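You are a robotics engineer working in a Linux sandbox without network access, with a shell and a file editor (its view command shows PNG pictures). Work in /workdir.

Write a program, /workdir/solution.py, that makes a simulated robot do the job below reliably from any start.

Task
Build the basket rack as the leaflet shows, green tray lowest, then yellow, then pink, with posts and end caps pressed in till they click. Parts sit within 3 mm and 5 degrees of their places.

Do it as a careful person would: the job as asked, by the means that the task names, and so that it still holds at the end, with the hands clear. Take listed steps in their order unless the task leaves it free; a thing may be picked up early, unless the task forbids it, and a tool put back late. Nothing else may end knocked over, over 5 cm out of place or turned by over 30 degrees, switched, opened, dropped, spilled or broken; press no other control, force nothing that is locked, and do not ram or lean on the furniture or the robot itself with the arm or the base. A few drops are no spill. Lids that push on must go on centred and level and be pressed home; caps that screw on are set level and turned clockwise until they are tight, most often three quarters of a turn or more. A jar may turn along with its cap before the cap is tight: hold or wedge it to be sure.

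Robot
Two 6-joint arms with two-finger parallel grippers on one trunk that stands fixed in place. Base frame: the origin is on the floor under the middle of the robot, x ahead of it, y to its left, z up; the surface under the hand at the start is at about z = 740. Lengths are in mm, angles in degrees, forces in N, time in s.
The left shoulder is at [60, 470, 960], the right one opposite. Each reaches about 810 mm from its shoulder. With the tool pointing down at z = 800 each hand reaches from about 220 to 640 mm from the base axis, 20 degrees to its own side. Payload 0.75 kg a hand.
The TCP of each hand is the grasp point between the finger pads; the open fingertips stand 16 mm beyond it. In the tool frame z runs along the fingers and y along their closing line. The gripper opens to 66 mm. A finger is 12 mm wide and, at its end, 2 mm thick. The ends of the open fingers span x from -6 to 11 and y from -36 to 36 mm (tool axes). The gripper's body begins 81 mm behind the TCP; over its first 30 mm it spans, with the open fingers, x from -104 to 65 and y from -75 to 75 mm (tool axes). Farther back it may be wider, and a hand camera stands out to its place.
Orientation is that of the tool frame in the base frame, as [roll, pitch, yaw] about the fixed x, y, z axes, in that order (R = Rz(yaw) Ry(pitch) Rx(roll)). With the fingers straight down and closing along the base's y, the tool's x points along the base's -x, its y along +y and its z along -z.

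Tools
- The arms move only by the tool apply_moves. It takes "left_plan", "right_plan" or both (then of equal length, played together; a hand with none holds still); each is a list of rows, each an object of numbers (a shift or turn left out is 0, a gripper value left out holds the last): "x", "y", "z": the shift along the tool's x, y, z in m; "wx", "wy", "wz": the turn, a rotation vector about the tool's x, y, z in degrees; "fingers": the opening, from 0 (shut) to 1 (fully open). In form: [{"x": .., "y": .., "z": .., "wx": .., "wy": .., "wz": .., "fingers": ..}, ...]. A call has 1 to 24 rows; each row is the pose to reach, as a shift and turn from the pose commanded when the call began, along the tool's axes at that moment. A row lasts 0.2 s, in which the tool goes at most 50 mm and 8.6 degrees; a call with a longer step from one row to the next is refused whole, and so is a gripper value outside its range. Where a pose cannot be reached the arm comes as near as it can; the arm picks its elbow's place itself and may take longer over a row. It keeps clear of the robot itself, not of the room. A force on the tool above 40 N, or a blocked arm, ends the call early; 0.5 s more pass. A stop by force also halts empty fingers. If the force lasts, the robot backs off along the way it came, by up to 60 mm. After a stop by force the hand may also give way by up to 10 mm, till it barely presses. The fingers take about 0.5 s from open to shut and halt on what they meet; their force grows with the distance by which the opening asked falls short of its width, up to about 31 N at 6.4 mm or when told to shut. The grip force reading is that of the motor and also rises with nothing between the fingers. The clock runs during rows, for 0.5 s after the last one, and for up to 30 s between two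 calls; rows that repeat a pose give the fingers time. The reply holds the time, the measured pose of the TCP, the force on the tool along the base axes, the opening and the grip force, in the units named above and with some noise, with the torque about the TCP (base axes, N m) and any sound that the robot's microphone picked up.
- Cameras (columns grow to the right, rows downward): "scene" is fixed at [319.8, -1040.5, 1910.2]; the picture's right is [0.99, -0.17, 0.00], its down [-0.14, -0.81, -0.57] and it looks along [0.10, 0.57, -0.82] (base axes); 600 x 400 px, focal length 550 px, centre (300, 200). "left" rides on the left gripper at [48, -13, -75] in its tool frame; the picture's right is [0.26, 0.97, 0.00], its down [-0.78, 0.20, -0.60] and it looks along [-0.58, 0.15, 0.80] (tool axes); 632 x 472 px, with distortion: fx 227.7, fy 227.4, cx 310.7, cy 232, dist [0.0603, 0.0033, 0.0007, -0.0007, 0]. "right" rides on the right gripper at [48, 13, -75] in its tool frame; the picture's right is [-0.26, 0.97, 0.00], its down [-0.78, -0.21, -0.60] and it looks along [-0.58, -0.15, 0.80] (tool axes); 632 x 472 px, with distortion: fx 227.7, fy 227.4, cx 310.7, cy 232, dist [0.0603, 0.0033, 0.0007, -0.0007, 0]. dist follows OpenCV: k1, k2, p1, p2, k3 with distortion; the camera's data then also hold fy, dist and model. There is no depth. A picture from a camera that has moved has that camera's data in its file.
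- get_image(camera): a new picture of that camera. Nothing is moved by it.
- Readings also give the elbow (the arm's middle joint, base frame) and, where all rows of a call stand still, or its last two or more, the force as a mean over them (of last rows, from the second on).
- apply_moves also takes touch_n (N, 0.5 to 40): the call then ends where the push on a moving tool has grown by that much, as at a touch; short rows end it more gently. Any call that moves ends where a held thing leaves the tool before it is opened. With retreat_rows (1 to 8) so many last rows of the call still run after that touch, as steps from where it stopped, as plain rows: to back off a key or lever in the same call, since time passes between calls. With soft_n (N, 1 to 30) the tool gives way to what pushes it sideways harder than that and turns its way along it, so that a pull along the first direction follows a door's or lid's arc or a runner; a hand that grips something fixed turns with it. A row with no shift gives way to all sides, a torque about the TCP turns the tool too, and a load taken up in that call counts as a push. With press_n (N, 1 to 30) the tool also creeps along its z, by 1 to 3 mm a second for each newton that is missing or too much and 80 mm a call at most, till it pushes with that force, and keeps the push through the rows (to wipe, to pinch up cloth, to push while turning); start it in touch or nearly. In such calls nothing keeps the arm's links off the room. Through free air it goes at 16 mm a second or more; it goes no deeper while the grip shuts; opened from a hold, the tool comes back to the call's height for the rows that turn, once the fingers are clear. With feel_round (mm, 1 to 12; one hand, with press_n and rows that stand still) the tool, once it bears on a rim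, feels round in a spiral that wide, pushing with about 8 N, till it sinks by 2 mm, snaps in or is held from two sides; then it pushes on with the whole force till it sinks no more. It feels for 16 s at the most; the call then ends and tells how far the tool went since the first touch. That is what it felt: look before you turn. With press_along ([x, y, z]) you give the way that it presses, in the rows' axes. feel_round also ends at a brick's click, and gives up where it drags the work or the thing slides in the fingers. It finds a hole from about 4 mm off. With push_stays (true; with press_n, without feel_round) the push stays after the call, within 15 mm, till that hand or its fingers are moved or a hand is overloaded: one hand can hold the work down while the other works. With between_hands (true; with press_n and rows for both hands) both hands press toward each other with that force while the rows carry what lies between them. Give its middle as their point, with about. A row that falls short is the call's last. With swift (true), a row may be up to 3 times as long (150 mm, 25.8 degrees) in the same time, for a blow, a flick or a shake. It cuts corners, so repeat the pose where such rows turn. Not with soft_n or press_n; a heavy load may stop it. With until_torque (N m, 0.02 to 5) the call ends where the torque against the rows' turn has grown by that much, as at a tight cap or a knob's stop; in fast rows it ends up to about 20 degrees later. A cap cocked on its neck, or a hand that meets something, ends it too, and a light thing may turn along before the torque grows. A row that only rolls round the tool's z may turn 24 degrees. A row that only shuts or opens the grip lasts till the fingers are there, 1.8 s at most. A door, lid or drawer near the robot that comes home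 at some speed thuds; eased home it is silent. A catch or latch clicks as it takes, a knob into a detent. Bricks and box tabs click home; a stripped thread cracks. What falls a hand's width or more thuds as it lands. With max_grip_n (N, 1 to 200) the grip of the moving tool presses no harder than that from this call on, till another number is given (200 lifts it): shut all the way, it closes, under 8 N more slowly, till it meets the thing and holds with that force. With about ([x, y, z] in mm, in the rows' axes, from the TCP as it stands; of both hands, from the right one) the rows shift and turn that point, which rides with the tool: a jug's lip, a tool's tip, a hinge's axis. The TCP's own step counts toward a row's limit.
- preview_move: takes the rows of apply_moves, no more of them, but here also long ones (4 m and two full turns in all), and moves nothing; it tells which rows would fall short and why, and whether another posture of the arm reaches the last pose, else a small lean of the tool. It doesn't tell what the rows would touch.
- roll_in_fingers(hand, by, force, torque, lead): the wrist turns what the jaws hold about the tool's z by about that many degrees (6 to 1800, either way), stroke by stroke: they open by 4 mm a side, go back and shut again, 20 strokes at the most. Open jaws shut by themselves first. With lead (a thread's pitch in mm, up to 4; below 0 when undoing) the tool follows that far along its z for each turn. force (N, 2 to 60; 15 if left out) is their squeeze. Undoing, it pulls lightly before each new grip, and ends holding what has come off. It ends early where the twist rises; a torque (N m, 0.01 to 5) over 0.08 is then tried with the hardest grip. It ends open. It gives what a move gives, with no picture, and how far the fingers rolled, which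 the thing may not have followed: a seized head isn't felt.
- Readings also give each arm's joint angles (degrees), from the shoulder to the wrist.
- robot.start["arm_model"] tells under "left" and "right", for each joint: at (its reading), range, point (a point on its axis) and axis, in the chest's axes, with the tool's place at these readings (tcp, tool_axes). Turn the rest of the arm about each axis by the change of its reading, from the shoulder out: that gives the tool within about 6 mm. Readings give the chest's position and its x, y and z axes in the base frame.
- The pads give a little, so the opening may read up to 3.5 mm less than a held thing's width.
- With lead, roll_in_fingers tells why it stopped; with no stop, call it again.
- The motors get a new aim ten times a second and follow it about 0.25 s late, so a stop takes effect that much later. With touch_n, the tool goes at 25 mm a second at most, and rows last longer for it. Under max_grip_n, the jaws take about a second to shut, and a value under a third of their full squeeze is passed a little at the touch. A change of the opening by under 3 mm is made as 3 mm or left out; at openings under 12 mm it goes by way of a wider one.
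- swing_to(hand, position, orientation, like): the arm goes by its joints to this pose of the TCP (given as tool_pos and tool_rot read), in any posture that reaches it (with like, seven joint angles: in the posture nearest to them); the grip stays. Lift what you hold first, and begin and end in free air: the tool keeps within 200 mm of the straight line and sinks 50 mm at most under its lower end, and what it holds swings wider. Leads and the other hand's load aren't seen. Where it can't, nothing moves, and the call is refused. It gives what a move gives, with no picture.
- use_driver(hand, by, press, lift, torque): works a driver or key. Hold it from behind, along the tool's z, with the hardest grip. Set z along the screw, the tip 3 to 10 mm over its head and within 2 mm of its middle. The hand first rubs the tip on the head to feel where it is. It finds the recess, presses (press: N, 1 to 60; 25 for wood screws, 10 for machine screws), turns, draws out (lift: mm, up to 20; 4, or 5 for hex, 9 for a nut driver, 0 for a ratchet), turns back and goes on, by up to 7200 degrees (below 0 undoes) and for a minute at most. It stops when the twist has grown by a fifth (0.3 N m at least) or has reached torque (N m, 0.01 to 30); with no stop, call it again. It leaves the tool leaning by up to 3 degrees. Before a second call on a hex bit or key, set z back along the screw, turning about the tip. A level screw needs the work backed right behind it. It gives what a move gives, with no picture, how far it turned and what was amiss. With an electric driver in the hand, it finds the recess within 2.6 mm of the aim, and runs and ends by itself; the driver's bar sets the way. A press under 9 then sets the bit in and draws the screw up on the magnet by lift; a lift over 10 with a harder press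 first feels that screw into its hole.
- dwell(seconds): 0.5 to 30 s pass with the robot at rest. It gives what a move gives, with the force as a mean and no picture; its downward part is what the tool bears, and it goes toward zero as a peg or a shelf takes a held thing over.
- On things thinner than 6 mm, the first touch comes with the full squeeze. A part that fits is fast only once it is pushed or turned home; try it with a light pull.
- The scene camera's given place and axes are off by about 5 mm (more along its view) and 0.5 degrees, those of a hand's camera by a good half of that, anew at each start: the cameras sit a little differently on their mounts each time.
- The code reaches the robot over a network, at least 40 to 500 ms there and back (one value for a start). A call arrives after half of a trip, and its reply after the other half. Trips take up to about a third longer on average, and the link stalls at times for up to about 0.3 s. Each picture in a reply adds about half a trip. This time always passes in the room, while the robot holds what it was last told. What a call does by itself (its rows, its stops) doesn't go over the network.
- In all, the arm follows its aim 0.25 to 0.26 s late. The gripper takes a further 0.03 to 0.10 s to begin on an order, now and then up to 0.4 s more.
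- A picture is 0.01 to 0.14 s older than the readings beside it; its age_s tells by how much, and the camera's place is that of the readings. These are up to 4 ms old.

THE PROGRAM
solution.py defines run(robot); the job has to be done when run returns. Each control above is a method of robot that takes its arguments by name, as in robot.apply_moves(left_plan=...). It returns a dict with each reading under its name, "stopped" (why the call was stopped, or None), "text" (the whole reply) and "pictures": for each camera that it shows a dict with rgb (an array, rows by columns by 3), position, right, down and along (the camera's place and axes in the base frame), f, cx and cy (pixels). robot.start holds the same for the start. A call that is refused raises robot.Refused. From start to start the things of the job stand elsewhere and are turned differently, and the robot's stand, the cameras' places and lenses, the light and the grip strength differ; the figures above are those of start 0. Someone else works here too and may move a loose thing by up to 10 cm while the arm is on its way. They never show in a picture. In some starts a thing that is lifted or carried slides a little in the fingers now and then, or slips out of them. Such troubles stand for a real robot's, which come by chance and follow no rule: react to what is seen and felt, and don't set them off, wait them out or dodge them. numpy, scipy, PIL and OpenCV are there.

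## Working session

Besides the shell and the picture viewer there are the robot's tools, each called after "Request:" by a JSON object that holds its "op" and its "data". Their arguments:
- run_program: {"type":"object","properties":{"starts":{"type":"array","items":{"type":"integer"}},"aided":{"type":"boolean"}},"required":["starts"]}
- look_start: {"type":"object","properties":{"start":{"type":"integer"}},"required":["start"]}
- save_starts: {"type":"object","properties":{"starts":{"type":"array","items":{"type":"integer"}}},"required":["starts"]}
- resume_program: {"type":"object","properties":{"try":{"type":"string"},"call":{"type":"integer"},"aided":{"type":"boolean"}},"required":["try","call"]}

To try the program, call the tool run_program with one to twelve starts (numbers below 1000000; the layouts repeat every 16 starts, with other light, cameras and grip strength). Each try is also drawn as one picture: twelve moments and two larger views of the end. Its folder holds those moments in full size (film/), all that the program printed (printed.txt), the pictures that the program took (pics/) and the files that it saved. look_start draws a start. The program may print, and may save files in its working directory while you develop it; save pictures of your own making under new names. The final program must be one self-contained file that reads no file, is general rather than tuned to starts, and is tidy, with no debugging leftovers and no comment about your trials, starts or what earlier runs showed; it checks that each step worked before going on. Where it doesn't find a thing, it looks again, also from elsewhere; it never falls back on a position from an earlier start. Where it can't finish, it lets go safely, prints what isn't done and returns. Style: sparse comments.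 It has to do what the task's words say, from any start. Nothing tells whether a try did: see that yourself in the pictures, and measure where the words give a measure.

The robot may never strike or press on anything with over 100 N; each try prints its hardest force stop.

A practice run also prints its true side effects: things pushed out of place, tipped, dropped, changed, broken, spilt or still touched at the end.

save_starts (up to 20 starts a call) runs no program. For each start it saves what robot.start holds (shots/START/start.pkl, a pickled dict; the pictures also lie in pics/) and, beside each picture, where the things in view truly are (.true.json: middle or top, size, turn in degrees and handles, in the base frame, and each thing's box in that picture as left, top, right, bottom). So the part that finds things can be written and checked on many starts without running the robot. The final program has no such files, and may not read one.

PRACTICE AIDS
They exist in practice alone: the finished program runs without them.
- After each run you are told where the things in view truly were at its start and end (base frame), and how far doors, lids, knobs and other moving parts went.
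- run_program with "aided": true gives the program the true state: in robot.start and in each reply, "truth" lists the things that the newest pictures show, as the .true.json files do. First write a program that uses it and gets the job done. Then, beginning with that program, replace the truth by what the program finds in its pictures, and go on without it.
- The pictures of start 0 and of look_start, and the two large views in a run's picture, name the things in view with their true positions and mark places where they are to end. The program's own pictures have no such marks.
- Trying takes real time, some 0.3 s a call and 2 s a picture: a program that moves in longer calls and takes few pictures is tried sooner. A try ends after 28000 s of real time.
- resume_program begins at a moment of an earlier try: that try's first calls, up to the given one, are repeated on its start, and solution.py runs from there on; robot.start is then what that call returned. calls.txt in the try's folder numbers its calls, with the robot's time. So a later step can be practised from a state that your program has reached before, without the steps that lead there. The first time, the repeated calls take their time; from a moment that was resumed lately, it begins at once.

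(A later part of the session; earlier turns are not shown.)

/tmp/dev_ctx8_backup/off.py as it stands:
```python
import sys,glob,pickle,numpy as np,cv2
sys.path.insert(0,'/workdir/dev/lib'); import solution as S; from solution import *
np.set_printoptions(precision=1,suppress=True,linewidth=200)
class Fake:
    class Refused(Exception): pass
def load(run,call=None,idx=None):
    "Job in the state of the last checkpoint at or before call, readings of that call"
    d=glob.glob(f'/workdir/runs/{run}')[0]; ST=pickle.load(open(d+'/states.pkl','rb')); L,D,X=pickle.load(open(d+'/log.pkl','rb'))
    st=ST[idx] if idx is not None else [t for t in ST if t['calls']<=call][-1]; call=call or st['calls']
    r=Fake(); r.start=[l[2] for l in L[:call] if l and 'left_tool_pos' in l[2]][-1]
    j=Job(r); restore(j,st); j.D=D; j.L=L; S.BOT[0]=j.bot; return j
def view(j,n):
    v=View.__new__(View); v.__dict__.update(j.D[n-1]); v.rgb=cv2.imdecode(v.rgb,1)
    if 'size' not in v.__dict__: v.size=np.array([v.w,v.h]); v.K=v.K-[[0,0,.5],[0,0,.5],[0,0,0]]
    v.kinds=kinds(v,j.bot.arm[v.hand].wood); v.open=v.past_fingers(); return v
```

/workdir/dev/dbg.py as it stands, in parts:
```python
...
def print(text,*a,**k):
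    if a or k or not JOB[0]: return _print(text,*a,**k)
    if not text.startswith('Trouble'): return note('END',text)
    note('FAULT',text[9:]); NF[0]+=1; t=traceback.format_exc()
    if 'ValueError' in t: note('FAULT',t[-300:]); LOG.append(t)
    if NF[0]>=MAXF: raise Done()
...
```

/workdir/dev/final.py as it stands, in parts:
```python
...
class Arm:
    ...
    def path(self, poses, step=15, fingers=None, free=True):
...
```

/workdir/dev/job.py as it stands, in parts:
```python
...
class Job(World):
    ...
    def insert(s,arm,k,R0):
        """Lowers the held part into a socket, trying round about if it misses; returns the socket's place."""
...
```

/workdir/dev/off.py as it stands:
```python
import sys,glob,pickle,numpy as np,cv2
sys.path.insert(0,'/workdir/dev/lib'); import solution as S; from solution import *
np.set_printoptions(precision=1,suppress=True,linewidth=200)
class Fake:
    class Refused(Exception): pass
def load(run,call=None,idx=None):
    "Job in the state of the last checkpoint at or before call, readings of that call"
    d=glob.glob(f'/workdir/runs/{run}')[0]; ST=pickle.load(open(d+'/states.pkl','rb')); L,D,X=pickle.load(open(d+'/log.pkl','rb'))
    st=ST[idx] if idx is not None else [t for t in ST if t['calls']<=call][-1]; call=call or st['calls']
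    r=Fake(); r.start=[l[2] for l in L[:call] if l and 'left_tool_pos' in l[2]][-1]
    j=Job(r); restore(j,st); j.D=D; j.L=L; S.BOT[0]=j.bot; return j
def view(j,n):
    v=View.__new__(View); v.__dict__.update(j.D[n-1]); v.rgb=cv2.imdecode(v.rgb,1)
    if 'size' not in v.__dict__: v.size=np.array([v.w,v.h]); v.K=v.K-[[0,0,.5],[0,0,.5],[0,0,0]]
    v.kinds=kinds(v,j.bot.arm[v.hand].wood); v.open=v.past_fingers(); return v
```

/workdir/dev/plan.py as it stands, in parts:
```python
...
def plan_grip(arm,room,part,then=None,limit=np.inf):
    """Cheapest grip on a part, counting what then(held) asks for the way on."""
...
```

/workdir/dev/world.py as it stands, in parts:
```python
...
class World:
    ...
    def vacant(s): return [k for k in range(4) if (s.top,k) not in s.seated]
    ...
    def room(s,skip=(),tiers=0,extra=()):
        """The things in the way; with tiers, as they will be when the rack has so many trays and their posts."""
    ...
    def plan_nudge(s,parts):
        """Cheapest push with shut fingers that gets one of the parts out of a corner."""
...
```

Request:
{"op": "run_program", "data": {"starts": [2,5,11,13], "aided": true}}

```text
start 2: the program ran to its end; ended at 1149 s after 663 calls; force stops 0; side effects: none; picture: runs/043_start2/film.png
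truly, at the start (base frame, mm): basket tray middle [592.0, -204.0, 762.0], turned -94.0 degrees; basket tray middle [585.0, 152.0, 762.0], turned -85.0 degrees; basket tray middle [621.0, -520.0, 762.0], turned 5.0 degrees; rack post middle [412.0, 72.0, 786.0], turned -90.0 degrees; rack post middle [412.0, 17.0, 786.0], turned -90.0 degrees; rack post middle [412.0, -38.0, 786.0], turned -90.0 degrees; rack post middle [423.0, -162.0, 751.0], turned -175.0 degrees; rack post middle [452.0, -232.0, 751.0], turned -83.0 degrees; rack post middle [412.0, -283.0, 786.0], turned -90.0 degrees; rack post middle [412.0, -338.0, 786.0], turned -90.0 degrees; rack post middle [337.0, -310.0, 751.0], turned 81.0 degrees; end cap middle [339.0, 76.0, 750.0], turned 170.0 degrees; end cap middle [508.0, -26.0, 750.0], turned -120.0 degrees; end cap middle [438.0, -453.0, 750.0], turned -109.0 degrees; end cap middle [385.0, -510.0, 750.0], turned -43.0 degrees
truly, at the end (base frame, mm): basket tray middle [576.0, -18.0, 762.0], turned -85.0 degrees; basket tray middle [575.0, -18.0, 872.0], turned -85.0 degrees; basket tray middle [621.0, -520.0, 762.0], turned 5.0 degrees; rack post middle [639.0, 114.0, 820.0], turned -99.0 degrees; rack post middle [491.0, 101.0, 820.0], turned -89.0 degrees; rack post middle [638.0, 114.0, 930.0], turned -112.0 degrees; rack post middle [491.0, 101.0, 930.0], turned -151.0 degrees; rack post middle [634.0, 1.0, 870.0], turned 3.0 degrees; rack post middle [513.0, -150.0, 820.0], turned -97.0 degrees; rack post middle [660.0, -137.0, 820.0], turned -178.0 degrees; rack post middle [660.0, -137.0, 930.0], turned -180.0 degrees; end cap middle [339.0, 76.0, 750.0], turned 170.0 degrees; end cap middle [437.0, -680.0, 750.0], turned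 50.0 degrees; end cap middle [438.0, -453.0, 750.0], turned -109.0 degrees; end cap middle [385.0, -510.0, 750.0], turned -43.0 degrees
145/40 FAULT test drop
336/88 FAULT stopped in row 8 (right hand): the held thing left the tool; the commanded pose is now the measured one
412/105 FAULT the part does not stand in its socket
440/112 FAULT the part does not stand in its socket
448/116 FAULT no place to lay the part
489/125 FAULT test drop
663/188 END Not done: the yellow tray lacks 1 of its posts; the pink tray is not on the rack; the pink tray lacks 4 of i
663/188 END faults 6 cpu 119

start 5: the program ran to its end; ended at 991 s after 509 calls; force stops 0; side effects: none; picture: runs/043_start5/film.png
truly, at the start (base frame, mm): basket tray middle [594.0, -180.0, 762.0], turned -90.0 degrees; basket tray middle [598.0, 138.0, 762.0], turned -92.0 degrees; basket tray middle [583.0, -493.0, 762.0], turned -89.0 degrees; rack post middle [412.0, 72.0, 786.0], turned -90.0 degrees; rack post middle [412.0, 17.0, 786.0], turned -90.0 degrees; rack post middle [412.0, -38.0, 786.0], turned -90.0 degrees; rack post middle [410.0, -172.0, 750.0], turned 54.0 degrees; rack post middle [412.0, -228.0, 786.0], turned -90.0 degrees; rack post middle [412.0, -283.0, 786.0], turned -90.0 degrees; rack post middle [412.0, -338.0, 786.0], turned -90.0 degrees; rack post middle [436.0, -444.0, 751.0], turned -117.0 degrees; end cap middle [333.0, 197.0, 750.0], turned -82.0 degrees; end cap middle [348.0, -31.0, 750.0], turned 169.0 degrees; end cap middle [373.0, -488.0, 750.0], turned -173.0 degrees; end cap middle [449.0, -603.0, 750.0], turned 84.0 degrees
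truly, at the end (base frame, mm): basket tray middle [558.0, -14.0, 762.0], turned -87.0 degrees; basket tray middle [558.0, -15.0, 872.0], turned -87.0 degrees; basket tray middle [583.0, -493.0, 762.0], turned -89.0 degrees; rack post middle [624.0, 116.0, 930.0], turned -122.0 degrees; rack post middle [477.0, 107.0, 930.0], turned 21.0 degrees; rack post middle [638.0, -136.0, 930.0], turned -29.0 degrees; rack post middle [491.0, -145.0, 820.0], turned -100.0 degrees; rack post middle [639.0, -136.0, 820.0], turned -121.0 degrees; rack post middle [591.0, -35.0, 870.0], turned -137.0 degrees; end cap middle [348.0, -31.0, 750.0], turned 169.0 degrees; end cap middle [373.0, -488.0, 750.0], turned -173.0 degrees; end cap middle [449.0, -603.0, 750.0], turned 84.0 degrees
126/36 FAULT the part does not stand in its socket
376/90 FAULT test drop
509/145 END Not done: the yellow tray lacks 1 of its posts; the pink tray is not on the rack; the pink tray lacks 4 of i
509/145 END faults 2 cpu 87

start 11: the program ran to its end; ended at 987 s after 599 calls; force stops 0; side effects: none; picture: runs/043_start11/film.png
truly, at the start (base frame, mm): basket tray middle [581.0, -170.0, 762.0], turned -93.0 degrees; basket tray middle [603.0, 199.0, 762.0], turned -84.0 degrees; basket tray middle [564.0, -490.0, 762.0], turned -92.0 degrees; rack post middle [441.0, 115.0, 750.0], turned 87.0 degrees; rack post middle [455.0, 37.0, 751.0], turned 86.0 degrees; rack post middle [412.0, -37.0, 786.0], turned -90.0 degrees; rack post middle [447.0, -97.0, 751.0], turned -103.0 degrees; rack post middle [381.0, -168.0, 751.0], turned 55.0 degrees; rack post middle [412.0, -282.0, 786.0], turned -90.0 degrees; rack post middle [412.0, -337.0, 786.0], turned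 -90.0 degrees; rack post middle [412.0, -392.0, 786.0], turned -90.0 degrees; end cap middle [351.0, 124.0, 750.0], turned -91.0 degrees; end cap middle [393.0, 167.0, 750.0], turned -100.0 degrees; end cap middle [351.0, -471.0, 750.0], turned 102.0 degrees; end cap middle [379.0, -602.0, 750.0], turned 166.0 degrees
truly, at the end (base frame, mm): basket tray middle [589.0, -17.0, 762.0], turned -91.0 degrees; basket tray middle [589.0, -17.0, 872.0], turned -91.0 degrees; basket tray middle [564.0, -490.0, 762.0], turned -92.0 degrees; rack post middle [618.0, -29.0, 870.0], turned -120.0 degrees; rack post middle [517.0, 110.0, 820.0], turned -140.0 degrees; rack post middle [664.0, 109.0, 820.0], turned -101.0 degrees; rack post middle [662.0, -144.0, 820.0], turned -134.0 degrees; rack post middle [665.0, 108.0, 930.0], turned -40.0 degrees; rack post middle [517.0, 110.0, 930.0], turned 19.0 degrees; rack post middle [662.0, -144.0, 930.0], turned -156.0 degrees; rack post middle [514.0, -142.0, 820.0], turned -100.0 degrees; end cap middle [351.0, -471.0, 750.0], turned 102.0 degrees; end cap middle [379.0, -602.0, 750.0], turned 166.0 degrees
202/51 FAULT the part does not stand in its socket
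233/59 FAULT the grip missed
461/111 FAULT test drop
599/169 END Not done: the yellow tray lacks 1 of its posts; the pink tray is not on the rack; the pink tray lacks 4 of i
599/169 END faults 3 cpu 104

start 13: the program ran to its end; ended at 1142 s after 650 calls; force stops 0; side effects: none; picture: runs/043_start13/film.png
truly, at the start (base frame, mm): basket tray middle [593.0, -139.0, 762.0], turned -90.0 degrees; basket tray middle [620.0, 188.0, 762.0], turned -88.0 degrees; basket tray middle [792.0, -424.0, 762.0], turned 88.0 degrees; rack post middle [454.0, 186.0, 751.0], turned 75.0 degrees; rack post middle [462.0, 67.0, 786.0], turned -90.0 degrees; rack post middle [462.0, 12.0, 786.0], turned -90.0 degrees; rack post middle [449.0, -104.0, 751.0], turned 77.0 degrees; rack post middle [462.0, -178.0, 786.0], turned -90.0 degrees; rack post middle [462.0, -233.0, 786.0], turned -90.0 degrees; rack post middle [425.0, -293.0, 751.0], turned -102.0 degrees; rack post middle [428.0, -491.0, 751.0], turned -93.0 degrees; end cap middle [389.0, 244.0, 750.0], turned -129.0 degrees; end cap middle [451.0, 209.0, 750.0], turned 21.0 degrees; end cap middle [540.0, -404.0, 750.0], turned -80.0 degrees; end cap middle [480.0, -463.0, 750.0], turned 25.0 degrees
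truly, at the end (base frame, mm): basket tray middle [600.0, -1.0, 762.0], turned -89.0 degrees; basket tray middle [600.0, 0.0, 872.0], turned -89.0 degrees; basket tray middle [792.0, -424.0, 762.0], turned 88.0 degrees; rack post middle [672.0, 127.0, 930.0], turned -14.0 degrees; rack post middle [676.0, -125.0, 930.0], turned 89.0 degrees; rack post middle [462.0, -178.0, 786.0], turned -90.0 degrees; rack post middle [675.0, -126.0, 820.0], turned -121.0 degrees; end cap middle [540.0, -404.0, 750.0], turned -80.0 degrees; end cap middle [480.0, -463.0, 750.0], turned 25.0 degrees
59/23 FAULT the green tray is not where it was
306/80 FAULT the part does not stand in its socket
361/93 FAULT the part does not stand in its socket
650/196 END Not done: the yellow tray lacks 2 of its posts; the pink tray is not on the rack; the pink tray lacks 4 of i
650/196 END faults 3 cpu 137
```

```bash
cd /workdir && grep -E "==|FAULT|END|TEXT|stands|touch|parts|press" runs/043_start13/notes.txt | grep -v "heard: snap" | sed -E "s/\{'lean': ([0-9]+), 'flip': ([0-9]), 'along': ([0-9.]+).*aside': (-?[0-9])\}/L\1 f\2 a\3 s\4/" | cut -c1-110; for s in 2 5 11; do echo "# $s"; grep -E "==|FAULT|END|stands|parts" runs/043_start$s/notes.txt | sed -E "s/\{'lean': ([0-9]+), 'flip': ([0-9]), 'along': ([0-9.]+).*aside': (-?[0-9])\}/L\1 f\2 a\3 s\4/" | awk '/parts/{if($3$4==l)next; l=$3$4} {print}' | cut -c1-100; done
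```

```text
41/19 parts 8 4
41/19 == tray yellow left drag [0. 82.5 26.] [622.5 304.9 740.]
56/22 == tray green right [-134.7 0. 44.2] [600. 0. 740.]
59/23 FAULT the green tray is not where it was
67/26 parts 8 4
67/26 == tray green right drag [-132.7 0. 44.2] [600. 0. 740.]
82/29 == fetch right post [427.1 -494.8 751.1] [0.1 1. 0.] L60 f0 a58 s0 0
101/34 press 8 [1. 0.4 -0.5] [-3.8 -2.4 13.6]
103/35 stands held post [0.7 -0.2 -5.4] [1.1 0.9] 0.89 0.96
106/36 stands post [0.3 -0.1 -5.3] [0.6 0.7] 0.89 0.89
113/36 touch [0.6 1. -1.9] [2.2 -0.3 4.1]
116/36 press 12 [0. 0.2 -1.3] [-1. -0.8 18.]
121/36 == fetch left post [463.2 64.7 787.3] [0. -0. 1.] L45 f0 a68 s0 2
145/41 press 8 [-0.2 0.3 -1.8] [-3.7 1.3 11.9]
147/42 stands held post [0. -0.2 -5.4] [0.8 -0.2] 0.88 0.73
150/43 stands post [-0. -0. -6.7] [0.9 -0.6] 0.81 0.67
157/43 touch [0.5 0. -4.7] [2.1 -0.2 2.6]
160/43 press 12 [-0.1 0.5 -1.5] [-0.5 0.1 18.1]
165/43 == relay right post [424.9 -296.7 751.1] [0.2 1. 0.] L90 f0 a30 s8 right
182/48 == fetch left post [462. 10.1 787.4] [0. 0. 1.] L45 f0 a68 s0 3
204/53 press 12 [0.4 0.5 -3.3] [0.9 -1.1 16.]
207/53 == fetch right post [429.5 -631.6 750.4] [1. -0. -0.1] L60 f0 a58 s0 1
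230/58 press 8 [0.9 -0.1 -1.5] [-4.7 -2.5 13.7]
233/58 == tray yellow left [134.7 -0. 44.2] [601.5 0.7 882.3]
275/74 == fetch left post [455.5 183.4 750.6] [-1. 0.3 -0.] L60 f0 a30 s0 2
302/79 == ASKEW
304/79 press 8 [0. 0.1 -0.2] [-1.9 0.6 13.2]
306/80 stands held post [0.8 0.7 -5.6] [-0.3 1.3] 0.4 0.33
306/80 FAULT the part does not stand in its socket
313/83 parts 3 4
328/86 press 12 [0.4 0.4 -1.2] [-1.7 1.1 16.4]
331/86 == fetch right post [461.3 -235.9 786.9] [-0. -0. 1.] L55 f0 a60 s0 0
354/91 == ASKEW
356/91 press 8 [1. -0. -0.6] [-0.8 1.2 14.]
358/92 stands held post [-0.7 0.5 -5.8] [-1.3 -1.6] 0.66 0.25
358/92 TEXT heard: thud
361/93 stands post [0. 0.4 -5.5] [2.2 0.2] 0.22 0.17
361/93 FAULT the part does not stand in its socket
371/96 parts 2 4
379/99 parts 2 4
383/101 parts 2 4
390/104 parts 2 4
394/106 parts 2 4
401/109 parts 2 4
407/112 parts 2 4
418/115 parts 2 4
425/118 parts 2 4
432/121 parts 2 4
439/124 parts 1 4
446/127 parts 1 4
453/130 parts 1 4
460/133 parts 1 4
467/136 parts 1 4
473/139 parts 1 4
479/142 parts 1 4
479/142 == fetch right post [449.7 -106.7 750.9] [1. -0.2 0.] L90 f1 a30 s0 0
502/147 press 8 [0.9 0.2 -0.6] [-6.7 -2.6 12.7]
504/148 stands held post [0.7 -0. -5.6] [-0.2 -0.5] 0.9 0.84
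507/149 stands post [0.6 -0.1 -5.7] [-0.3 0.2] 0.9 0.87
513/149 touch [-0.2 0.2 6.1] [-1.2 -0.4 7.4]
517/149 press 16 [4.9 -6.4 -1.5] [-4.2 -2.5 24.9]
523/150 stands post [0.6 -0.1 -5.5] [-0.2 0.4] 0.91 0.9
529/150 touch [-0. -0.1 5.7] [-5. -1.2 8.5]
532/150 press 12 [1.2 -0.1 -1.2] [0.3 -1.2 22.]
546/153 parts 0 4
550/155 parts 0 4
558/158 parts 1 4
563/160 parts 1 4
570/163 parts 1 4
576/166 parts 1 4
587/169 parts 1 4
594/172 parts 1 4
601/175 parts 1 4
610/178 parts 0 4
616/181 parts 0 4
623/184 parts 0 4
630/187 parts 0 4
637/190 parts 0 4
643/193 parts 0 4
649/196 parts 0 4
650/196 END Not done: the yellow tray lacks 2 of its posts; the pink tray is not on the rack; the pink tray la
650/196 END faults 3 cpu 137
# 2
41/19 parts 8 4
41/19 == tray yellow left drag [132.7 -0. 44.2] [586.3 291. 740.]
55/22 == relay right cap [509.8 -22.5 751.4] [-0. -0. 1.] L25 f0 a8.75 s0 right
76/27 == tray green right drag [-132.7 40. 44.2] [580. -10. 740.]
90/30 == fetch right post [414.6 -335.7 787.3] [-0. 0. 1.] L45 f0 a68 s0 0
112/36 stands held post [-0.1 -0.5 -5.7] [0. -0.] 0.83 0.93
115/37 stands post [0. -0.6 -6.] [-0.6 0.1] 0.9 0.75
130/37 == fetch left post [413.3 75.4 787.3] [0. -0. 1.] L45 f0 a68 s0 2
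145/40 == DROP [610.7 74.5 784.1]
145/40 FAULT test drop
154/43 parts 7 4
154/43 == relay left post [544.2 6.8 759.3] [0.7 -0.8 -0.] L128 f0 a70 s0 left
157/44 == fetch left post [538.6 13.5 760.5] [-0.7 0.7 0.] L60 f0 a58 s0 2
182/49 == fetch left post [413. 20.6 786.5] [0. -0. 1.] L45 f0 a68 s0 3
223/58 stands held post [0.3 -0.4 -6.4] [1.5 -0.] 0.63 0.71
226/59 stands post [0.3 -0.2 -5.] [-0.7 -0.3] 0.85 0.9
240/59 == fetch right post [413.5 -279. 784.9] [0. 0. 1.] L45 f0 a68 s0 1
266/64 == relay right post [454.1 -229.8 751.2] [-0.1 1. 0.] L90 f0 a58 s-3 right
284/69 == tray yellow left [134.7 -0. 44.2] [574.1 -11.8 882.3]
324/86 == fetch right post [514.5 -355.4 750.9] [-0.2 -1. 0.] L68 f0 a44 s0 0
336/88 FAULT stopped in row 8 (right hand): the held thing left the tool; the commanded pose is now 
344/91 parts 4 4
344/91 == fetch right post [338.7 -308.8 751.8] [-0.2 -1. 0.] L50 f0 a58 s0 0
348/93 == fetch right post [337.8 -307.7 748.7] [-0.2 -1. -0.] L60 f0 a58 s0 0
383/99 == fetch left post [413.3 -34.6 786.9] [-0. -0. 1.] L45 f0 a68 s0 2
412/105 stands held post [-0.4 -1.1 -6.1] [1.8 1.2] 0.67 0.14
412/105 FAULT the part does not stand in its socket
419/108 parts 2 4
432/111 == ASKEW
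440/112 stands held post [-0. -0.4 -5.9] [2. -0.6] 0.37 0.08
440/112 FAULT the part does not stand in its socket
448/116 FAULT no place to lay the part
472/122 == fetch right post [524.8 -361.2 750.9] [-0.1 -1. 0.] L68 f0 a44 s0 3
489/125 == DROP [527.6 58.1 894.3]
489/125 FAULT test drop
498/128 == fetch right post [425.1 -159.2 750.6] [1. 0.1 -0.] L112 f1 a70 s0 3
538/136 parts 1 4
663/188 END Not done: the yellow tray lacks 1 of its posts; the pink tray is not on the rack; the pi
663/188 END faults 6 cpu 119
# 5
41/19 parts 8 4
41/19 == tray yellow left drag [132.7 -0. 44.2] [598.4 293.2 740.]
56/22 == tray green right drag [-132.7 40. 44.2] [570. -10. 740.]
71/25 == fetch right post [416.4 -335.7 783.9] [-0. 0. 1.] L45 f0 a68 s0 0
95/30 == fetch left post [412.8 76. 785.3] [0. -0. 1.] L45 f0 a68 s0 2
117/35 == ASKEW
126/36 stands held post [-0.4 0.8 -6.] [-1.7 -0.] 0.84 0.01
126/36 FAULT the part does not stand in its socket
133/39 parts 6 4
149/42 == fetch left post [412.8 21.2 785.5] [-0. -0. 1.] L45 f0 a68 s0 3
176/47 == fetch right post [415.3 -279.8 785.4] [-0. -0. 1.] L45 f0 a68 s0 1
201/52 == tray yellow left [134.7 -0. 44.2] [561.3 -8.3 882.3]
242/68 == fetch right post [414.9 -224.6 785.4] [-0. -0. 1.] L45 f0 a68 s0 0
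267/74 stands held post [-0.5 -0.7 -5.9] [-0.3 -0.] 0.95 0.8
270/75 stands post [-0. -0.3 -6.7] [-1.1 -0.4] 0.97 0.88
287/75 == fetch left post [413. -33.9 785.7] [-0. -0. 1.] L45 f0 a68 s0 2
313/81 stands held post [0.3 -0.5 -5.7] [1.3 -0.5] 0.85 0.79
316/82 stands post [0. -0.1 -6.5] [-0.2 0.] 0.89 0.79
333/82 == fetch right post [412.8 -168.8 750.8] [-0.8 0.6 -0.] L60 f0 a58 s0 3
360/87 == fetch right post [440.6 -441.3 751.1] [0.4 0.9 0.] L68 f0 a44 s0 1
376/90 == DROP [529.5 -108.9 894.2]
376/90 FAULT test drop
386/93 parts 2 4
410/102 parts 3 4
445/116 parts 2 4
457/121 parts 1 4
509/145 END Not done: the yellow tray lacks 1 of its posts; the pink tray is not on the rack; the pi
509/145 END faults 2 cpu 87
# 11
41/19 parts 8 4
41/19 == tray yellow left drag [132.7 -0. 44.2] [601.4 294.1 740.]
56/22 == tray green right drag [-132.7 40. 44.2] [590. -10. 740.]
71/25 == tray green right drag [-132.7 40. 44.2] [590. -10. 740.]
85/28 == tray green right drag [-132.7 40. 44.2] [590. -10. 740.]
99/31 == tray green right drag [-40. 82.5 26.] [590. -10. 740.]
112/34 == tray green right drag [-132.7 0. 44.2] [590. -10. 740.]
124/37 == tray green right drag [-132.7 0. 44.2] [590. -10. 740.]
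137/40 == fetch left post [410.4 -32.8 785.] [0. -0. 1.] L45 f0 a68 s0 2
170/45 == fetch right post [453.7 41.4 751.4] [-0.1 -1. -0.] L60 f0 a58 s3 0
193/50 == ASKEW
202/51 stands held post [0.2 -0.7 -5.5] [-2.5 -2.7] 0.62 0.27
202/51 FAULT the part does not stand in its socket
209/54 parts 7 4
226/57 == fetch right post [660.3 -132.4 824.4] [0. -0.1 1.] L45 f0 a68 s0 0
233/59 FAULT the grip missed
241/62 parts 6 4
241/62 == fetch right post [445.8 -93.2 751.2] [0.2 1. 0.] L90 f0 a70 s-3 0
269/67 == fetch right post [411.7 -389.1 787.] [-0. 0. 1.] L45 f0 a68 s0 1
292/72 == tray yellow left [134.7 -0. 44.2] [586.4 -6.5 882.3]
332/89 == fetch left post [379.9 -164.1 750.6] [-0.8 0.6 0.] L50 f0 a70 s0 2
357/95 stands held post [0.3 -0.4 -6.] [0.5 -0.4] 0.84 0.95
360/96 stands post [0.3 0.1 -5.6] [0.6 -0.8] 0.82 0.63
374/96 == fetch right post [412.2 -334.2 784.7] [-0. -0. 1.] L45 f0 a68 s0 0
397/102 stands held post [0.3 -0.5 -5.6] [0.4 0.3] 0.94 0.86
400/103 stands post [0.2 -0.3 -5.9] [0.2 0.2] 0.88 0.68
415/103 == fetch right post [411.6 -278. 786.7] [0. -0. 1.] L55 f0 a60 s0 3
442/108 == fetch left post [438.6 119. 751.4] [1. -0.1 0.] L90 f1 a58 s0 1
461/111 == DROP [551.5 -109.3 894.5]
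461/111 FAULT test drop
473/114 parts 2 4
496/123 parts 3 5
599/169 END Not done: the yellow tray lacks 1 of its posts; the pink tray is not on the rack; the pi
599/169 END faults 3 cpu 104
```

```bash
cd /workdir && grep -E "put|== tray green|rim " runs/043_start11/notes.txt | head -20 | cut -c1-90; grep -c "== tray green" runs/0{3,4}*/notes.txt | grep -v ":1$"; grep -h " socket " runs/*/notes.txt | grep -v FAULT | awk '$4>=.42 && $5>=.5' | awk '{printf "%s/%s ",$4,$5}'; echo; grep -H -E " socket [0-9] 0\.[4-9]" runs/*/notes.txt | awk '$4>=.45 && $5>=.5' | cut -c1-70
```

```text
51/21 rim 13.3 [-3. -0.2 -0.1]
56/22 put [599.7 286.6 740.5] [0.1 -0.1 89.2]
56/22 == tray green right drag [-132.7 40. 44.2] [590. -10. 740.]
66/24 rim 15.7 [0.8 1. 0.3]
71/25 put [582.8 -10. 740.1] [-0. 0. 93.4]
71/25 == tray green right drag [-132.7 40. 44.2] [590. -10. 740.]
80/27 rim 16.1 [3.7 1.9 0.2]
85/28 put [580.9 -8.6 740.2] [-0. 0. 93.8]
85/28 == tray green right drag [-132.7 40. 44.2] [590. -10. 740.]
94/30 rim 15.4 [4.6 2.5 0.6]
99/31 put [580.4 -6.3 740.4] [-0. 0. 93.9]
99/31 == tray green right drag [-40. 82.5 26.] [590. -10. 740.]
107/33 rim 14.3 [1.1 0.6 0.8]
112/34 put [587.4 -5.1 740.2] [0. -0. 90.5]
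112/34 == tray green right drag [-132.7 0. 44.2] [590. -10. 740.]
119/36 rim 13.6 [1.6 -0.2 -0.3]
124/37 put [587.7 -6.3 739.9] [-0. 0. 90.5]
124/37 == tray green right drag [-132.7 0. 44.2] [590. -10. 740.]
132/39 rim 13.6 [3.1 1.9 0.9]
137/40 put [587.8 -7.6 739.9] [0. 0. 90.6]
runs/031_start19/notes.txt:0
runs/031_start20/notes.txt:2
runs/036_start26/notes.txt:0
runs/037_start13/notes.txt:0
runs/037_start14/notes.txt:0
runs/037_start3/notes.txt:0
runs/037_start9/notes.txt:0
runs/042_start11/notes.txt:4
runs/043_start11/notes.txt:6
runs/043_start13/notes.txt:2
0.79/0.99 0.84/1.0 0.64/0.98 0.64/0.98 0.42/0.91 0.43/0.77 0.83/0.95 0.5/0.96 0.45/0.85 0.46/0.55 0.46/0.71 0.44/0.71 0.43/0.68 0.55/0.62 0.52/0.6 0.45/0.74 0.57/0.75 0.52/0.73 0.43/0.72 0.49/0.74 0.56/0.71 0.5/0.6 0.53/0.7 0.53/0.75 0.51/0.65 0.55/0.74 0.49/0.73 0.57/0.77 0.5/0.75 0.56/0.75 0.54/0.72 0.56/0.72 0.57/0.74 0.52/0.95 
runs/029_start0/notes.txt:725/214 socket 0 0.79 0.99
runs/029_start12/notes.txt:356/109 socket 1 0.84 1.0
runs/029_start13/notes.txt:448/117 socket 2 0.64 0.98
runs/029_start13/notes.txt:471/123 socket 2 0.64 0.98
runs/029_start13/notes.txt:685/194 socket 0 0.83 0.95
runs/032_start18/notes.txt:460/132 socket 0 0.5 0.96
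runs/032_start22/notes.txt:163/52 socket 0 0.45 0.85
runs/042_start11/notes.txt:170/53 socket 0 0.46 0.55
runs/042_start11/notes.txt:265/90 socket 3 0.46 0.71
runs/042_start2/notes.txt:220/69 socket 3 0.55 0.62
runs/042_start2/notes.txt:256/82 socket 3 0.52 0.6
runs/042_start2/notes.txt:275/89 socket 3 0.45 0.74
runs/042_start5/notes.txt:321/113 socket 3 0.57 0.75
runs/042_start5/notes.txt:341/120 socket 3 0.52 0.73
runs/042_start5/notes.txt:361/127 socket 3 0.49 0.74
runs/042_start5/notes.txt:381/134 socket 3 0.56 0.71
runs/042_start5/notes.txt:410/145 socket 3 0.5 0.6
runs/042_start5/notes.txt:430/152 socket 3 0.53 0.7
runs/042_start5/notes.txt:452/160 socket 3 0.53 0.75
runs/042_start5/notes.txt:478/170 socket 3 0.51 0.65
runs/042_start5/notes.txt:499/177 socket 3 0.55 0.74
runs/042_start5/notes.txt:519/184 socket 3 0.49 0.73
runs/042_start5/notes.txt:537/191 socket 3 0.57 0.77
runs/042_start5/notes.txt:557/198 socket 3 0.5 0.75
runs/042_start5/notes.txt:576/205 socket 3 0.56 0.75
runs/042_start5/notes.txt:597/213 socket 3 0.54 0.72
runs/042_start5/notes.txt:617/220 socket 3 0.56 0.72
runs/042_start5/notes.txt:636/227 socket 3 0.57 0.74
runs/043_start11/notes.txt:209/54 socket 0 0.52 0.95
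```

```bash
cd /workdir && cat > dev/u8.py <<'E'
import sys; sys.path.insert(0,'/workdir/dev')
from off import *
import time
for run in ('043_start2','043_start5','043_start11'):
    j=load(run,idx=-1); print(run,j.rack,j.loose,j.vacant())
    for part in j.loose:
        if part.kind=='post':
            for arm in j.arms:
                cost,g=plan_grip(arm,j.room([part]),part); print(arm.h,cost,g and (g['lean'],g['flip'],g['along'],g['deep'],g['aside'],g['gap']))
            t=time.time(); print(j.plan_nudge([part]),time.time()-t)
E
python3 dev/u8.py; grep -E "rescan|parts" runs/043_start13/notes.txt | sed -n '18,26p;36,62p' | cut -c1-60 | paste - -
```

```text
043_start2 [577.2 -14.6  95.3] [cap[ 441 -678  749][0.0, 0.0, 1.0]:1.00, cap[ 388 -508  750][0.0, 0.0, 1.0]:1.00, cap[ 440 -451  750][0.0, 0.0, 1.0]:1.00, cap[340  79 751][0.0, 0.0, 1.0]:1.00, post[636   5 870][0.05, -1.0, 0.02]:1.00] [1]
right inf None
left inf None
None 0.007846832275390625
043_start5 [559.7  -9.8  93.7] [cap[ 455 -600  751][0.0, 0.0, 1.0]:1.00, cap[ 378 -485  751][0.0, 0.0, 1.0]:1.00, cap[333 203 750][-0.06, -0.83, 0.56]:1.00, cap[350 -30 748][0.0, 0.0, 1.0]:1.00, post[593 -30 870][0.69, -0.72, 0.01]:1.00] [1]
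right inf None
left inf None
None 0.10396146774291992
043_start11 [587.8 -12.9  89.6] [cap[ 379 -599  751][0.0, 0.0, 1.0]:1.00, cap[390 170 748][0.0, 0.0, 1.0]:1.00, cap[ 350 -468  749][0.0, 0.0, 1.0]:1.00, cap[349 129 750][0.0, 0.0, 1.0]:1.00, post[617 -24 873][0.85, -0.51, -0.09]:1.00, post[699  67 751][-0.89, 0.46, 0.01]:1.00, post[704  47 749][0.87, -0.49, -0.01]:1.00, cap[669 -81 748][0.88, -0.26, 0.39]:1.00] [1]
right inf None
left inf None
None 0.030498266220092773
right inf None
left inf None
None 0.008648157119750977
right inf None
left inf None
None 0.008146286010742188
407/112 rescan [602.3 -189. 740.] 3	407/112 parts 2 4
418/115 rescan [598.8 181. 740.] 3	418/115 parts 2 4
418/115 rescan [818. -112. 740.] 0	418/115 rescan [818. 127. 740.] 0
425/118 rescan [638. -351. 740.] 3	425/118 parts 2 4
432/121 rescan [638. 366. 740.] 3	467/136 rescan [638. -590. 740.] 3
467/136 parts 1 4	473/139 rescan [448. -590. 740.] 3
473/139 parts 1 4	479/142 rescan [818. -590. 783.8] 3
479/142 parts 1 4	546/153 rescan [600.8 -2.6 894.3] 3
546/153 parts 0 4	550/155 rescan [736.5 -86.5 740.] 2
550/155 parts 0 4	558/158 rescan [466.5 -88.6 740.] 3
558/158 parts 1 4	563/160 rescan [735.2 83.5 740.] 2
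563/160 parts 1 4	570/163 rescan [465.2 81.4 740.] 3
570/163 parts 1 4	576/166 rescan [602.2 -187.6 740.] 3
576/166 parts 1 4	587/169 rescan [599.5 182.4 740.] 3
587/169 parts 1 4	587/169 rescan [818. -112. 740.] 0
587/169 rescan [818. 127. 740.] 0	594/172 rescan [638. -351. 740.] 3
594/172 parts 1 4	601/175 rescan [638. 366. 740.] 3
601/175 parts 1 4	610/178 rescan [448. -351. 740.] 3
```

```bash
cd /workdir && ls -d runs/0{2[4-9],3,4}*start* | wc -l; grep -H -B3 "FAULT.*left the tool" runs/*/notes.txt | grep -v TEXT | cut -c1-120; grep -l "left the tool" runs/*/printed.txt; python3 - <<'E'
import glob,pickle,re,numpy as np
np.set_printoptions(precision=0,suppress=True)
for f in sorted(glob.glob('/workdir/runs/0*/notes.txt')):
    for l in open(f):
        if 'FAULT' in l and 'left the tool' in l:
            c=int(l.split('/')[0]); L=pickle.load(open(f.replace('notes.txt','log.pkl'),'rb'))[0]
            for i in range(max(0,c-4),c):
                if L[i] and 'left the tool' in L[i][2].get('text',''):
                    h='right' if 'right_plan' in L[i][1] else 'left'; print(f[14:26],i,h,np.array(L[i][2][h+'_tool_pos']),len(L[i][1][h+'_plan']),L[i][2]['stopped'][:20])
E
```

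```text
83
runs/023_start0/notes.txt-127/37 grip [0.8 -0.9 -0.2] 19.4 15.0
runs/023_start0/notes.txt:131/37 FAULT stopped in row 3 (right hand): the held thing left the tool; the commanded pose i
--
runs/026_start3/notes.txt-301/72 part [-0.1 -0.1 -0.4] 0.93
runs/026_start3/notes.txt-304/72 grip [-0.1 0.8 0.6] 19.6 5.7
runs/026_start3/notes.txt:306/72 FAULT stopped in row 6 (right hand): the held thing left the tool; the commanded pose i
--
runs/026_start3/notes.txt:453/109 FAULT stopped in row 4 (right hand): the held thing left the tool; the commanded pose 
--
runs/028_start11/notes.txt-235/61 part [0. -0.1 0.5] 0.83
runs/028_start11/notes.txt-238/61 grip [-0.4 0. -0.1] 19.2 20
runs/028_start11/notes.txt:241/61 FAULT stopped in row 11 (right hand): the held thing left the tool; the commanded pose
--
runs/031_start17/notes.txt-485/93 haul 0.0
runs/031_start17/notes.txt:487/93 FAULT stopped in row 12 (right hand): the held thing left the tool; the commanded pose
--
runs/032_start18/notes.txt-66/25 held [0.2 0.3 -0.2] 0.5 0.95 0.98
runs/032_start18/notes.txt-69/26 held [0.1 0. -0.2] 0.0 0.98 0.98
runs/032_start18/notes.txt:71/26 FAULT stopped in row 5 (right hand): the held thing left the tool; the commanded pose i
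--
runs/042_start2/notes.txt-637/188 held [0. -0.2 -0.1] 0.3 0.91 0.96
runs/042_start2/notes.txt:639/188 FAULT stopped in row 7 (right hand): the held thing left the tool; the commanded pose 
--
runs/043_start2/notes.txt-333/88 grip [0.5 0.4 0.7] 19.4 8.1
runs/043_start2/notes.txt:336/88 FAULT stopped in row 8 (right hand): the held thing left the tool; the commanded pose i
runs/023_start0/printed.txt
runs/026_start3/printed.txt
runs/028_start11/printed.txt
runs/031_start17/printed.txt
runs/032_start18/printed.txt
runs/038_start39/printed.txt
runs/038_start43/printed.txt
runs/042_start2/printed.txt
runs/043_start2/printed.txt
023_start0/n 129 right [ 622. -210.  900.] 3 stopped in row 3 (ri
026_start3/n 304 right [ 406. -153.  805.] 6 stopped in row 6 (ri
026_start3/n 451 right [ 517. -658.  952.] 24 stopped in row 4 (ri
028_start11/ 239 right [ 512. -189.  895.] 11 stopped in row 11 (r
031_start17/ 485 right [ 516. -586. 1040.] 24 stopped in row 12 (r
032_start18/ 69 right [ 438. -677.  778.] 5 stopped in row 5 (ri
042_start2/n 637 right [ 356. -292.  929.] 8 stopped in row 7 (ri
043_start2/n 334 right [ 525. -330.  987.] 20 stopped in row 8 (ri
```

```bash
cd /workdir && ls && ls dev && wc -l dev/*.py | tail -40
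```

```text
__pycache__
dev
pics
runs
shots
solution.py
start0
v
all.py
bak038
bak7
base.py
c1.py
cal0.py
caldata.py
core.py
core_old.py
core_old2.py
dbg.py
e1.py
e10.py
e11.py
e12.py
e2.py
e3.py
e4.py
e5.py
e6.py
e7.py
e8.py
e9.py
ed.py
final.py
final_034.py
final_038.py
find.py
fitlag.py
good_024.py
good_030.py
good_033.py
grid.py
job.py
job_old.py
kin.py
lib
lib0.py
mk.sh
mko.sh
mkworld.py
mont.py
mv.py
off.py
plan.py
probe.py
pv.py
replay.py
rev.py
s1.py
s2.py
sum.sh
t1.py
t2.py
t3.py
t4.py
t5.py
t5.sh
t6.py
t7.py
t8.py
t8.sh
tidy.py
u1.py
u2.py
u3.py
u4.py
u5.py
u6.py
u7.py
u8.py
vis.py
w0.pkl
w1.pkl
w10.pkl
w11.pkl
w12.pkl
w13.pkl
w14.pkl
w15.pkl
w2.pkl
w3.pkl
w4.pkl
w5.pkl
w6.pkl
w7.pkl
w8.pkl
w9.pkl
world.py
worlds.pkl
x1.py
x2.py
  1398 dev/good_030.py
  1425 dev/good_033.py
    90 dev/grid.py
   442 dev/job.py
   328 dev/job_old.py
    21 dev/kin.py
    52 dev/lib0.py
    22 dev/mkworld.py
    17 dev/mont.py
     8 dev/mv.py
    15 dev/off.py
   210 dev/plan.py
     7 dev/probe.py
    15 dev/pv.py
    25 dev/replay.py
    54 dev/rev.py
    13 dev/s1.py
    17 dev/s2.py
     6 dev/t1.py
    27 dev/t2.py
    20 dev/t3.py
    14 dev/t4.py
    40 dev/t5.py
    25 dev/t6.py
    18 dev/t7.py
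    25 dev/t8.py
   164 dev/tidy.py
    19 dev/u1.py
    26 dev/u2.py
     7 dev/u3.py
    32 dev/u4.py
    12 dev/u5.py
    13 dev/u6.py
    11 dev/u7.py
    10 dev/u8.py
    48 dev/vis.py
   246 dev/world.py
    68 dev/x1.py
    32 dev/x2.py
 15400 total
```

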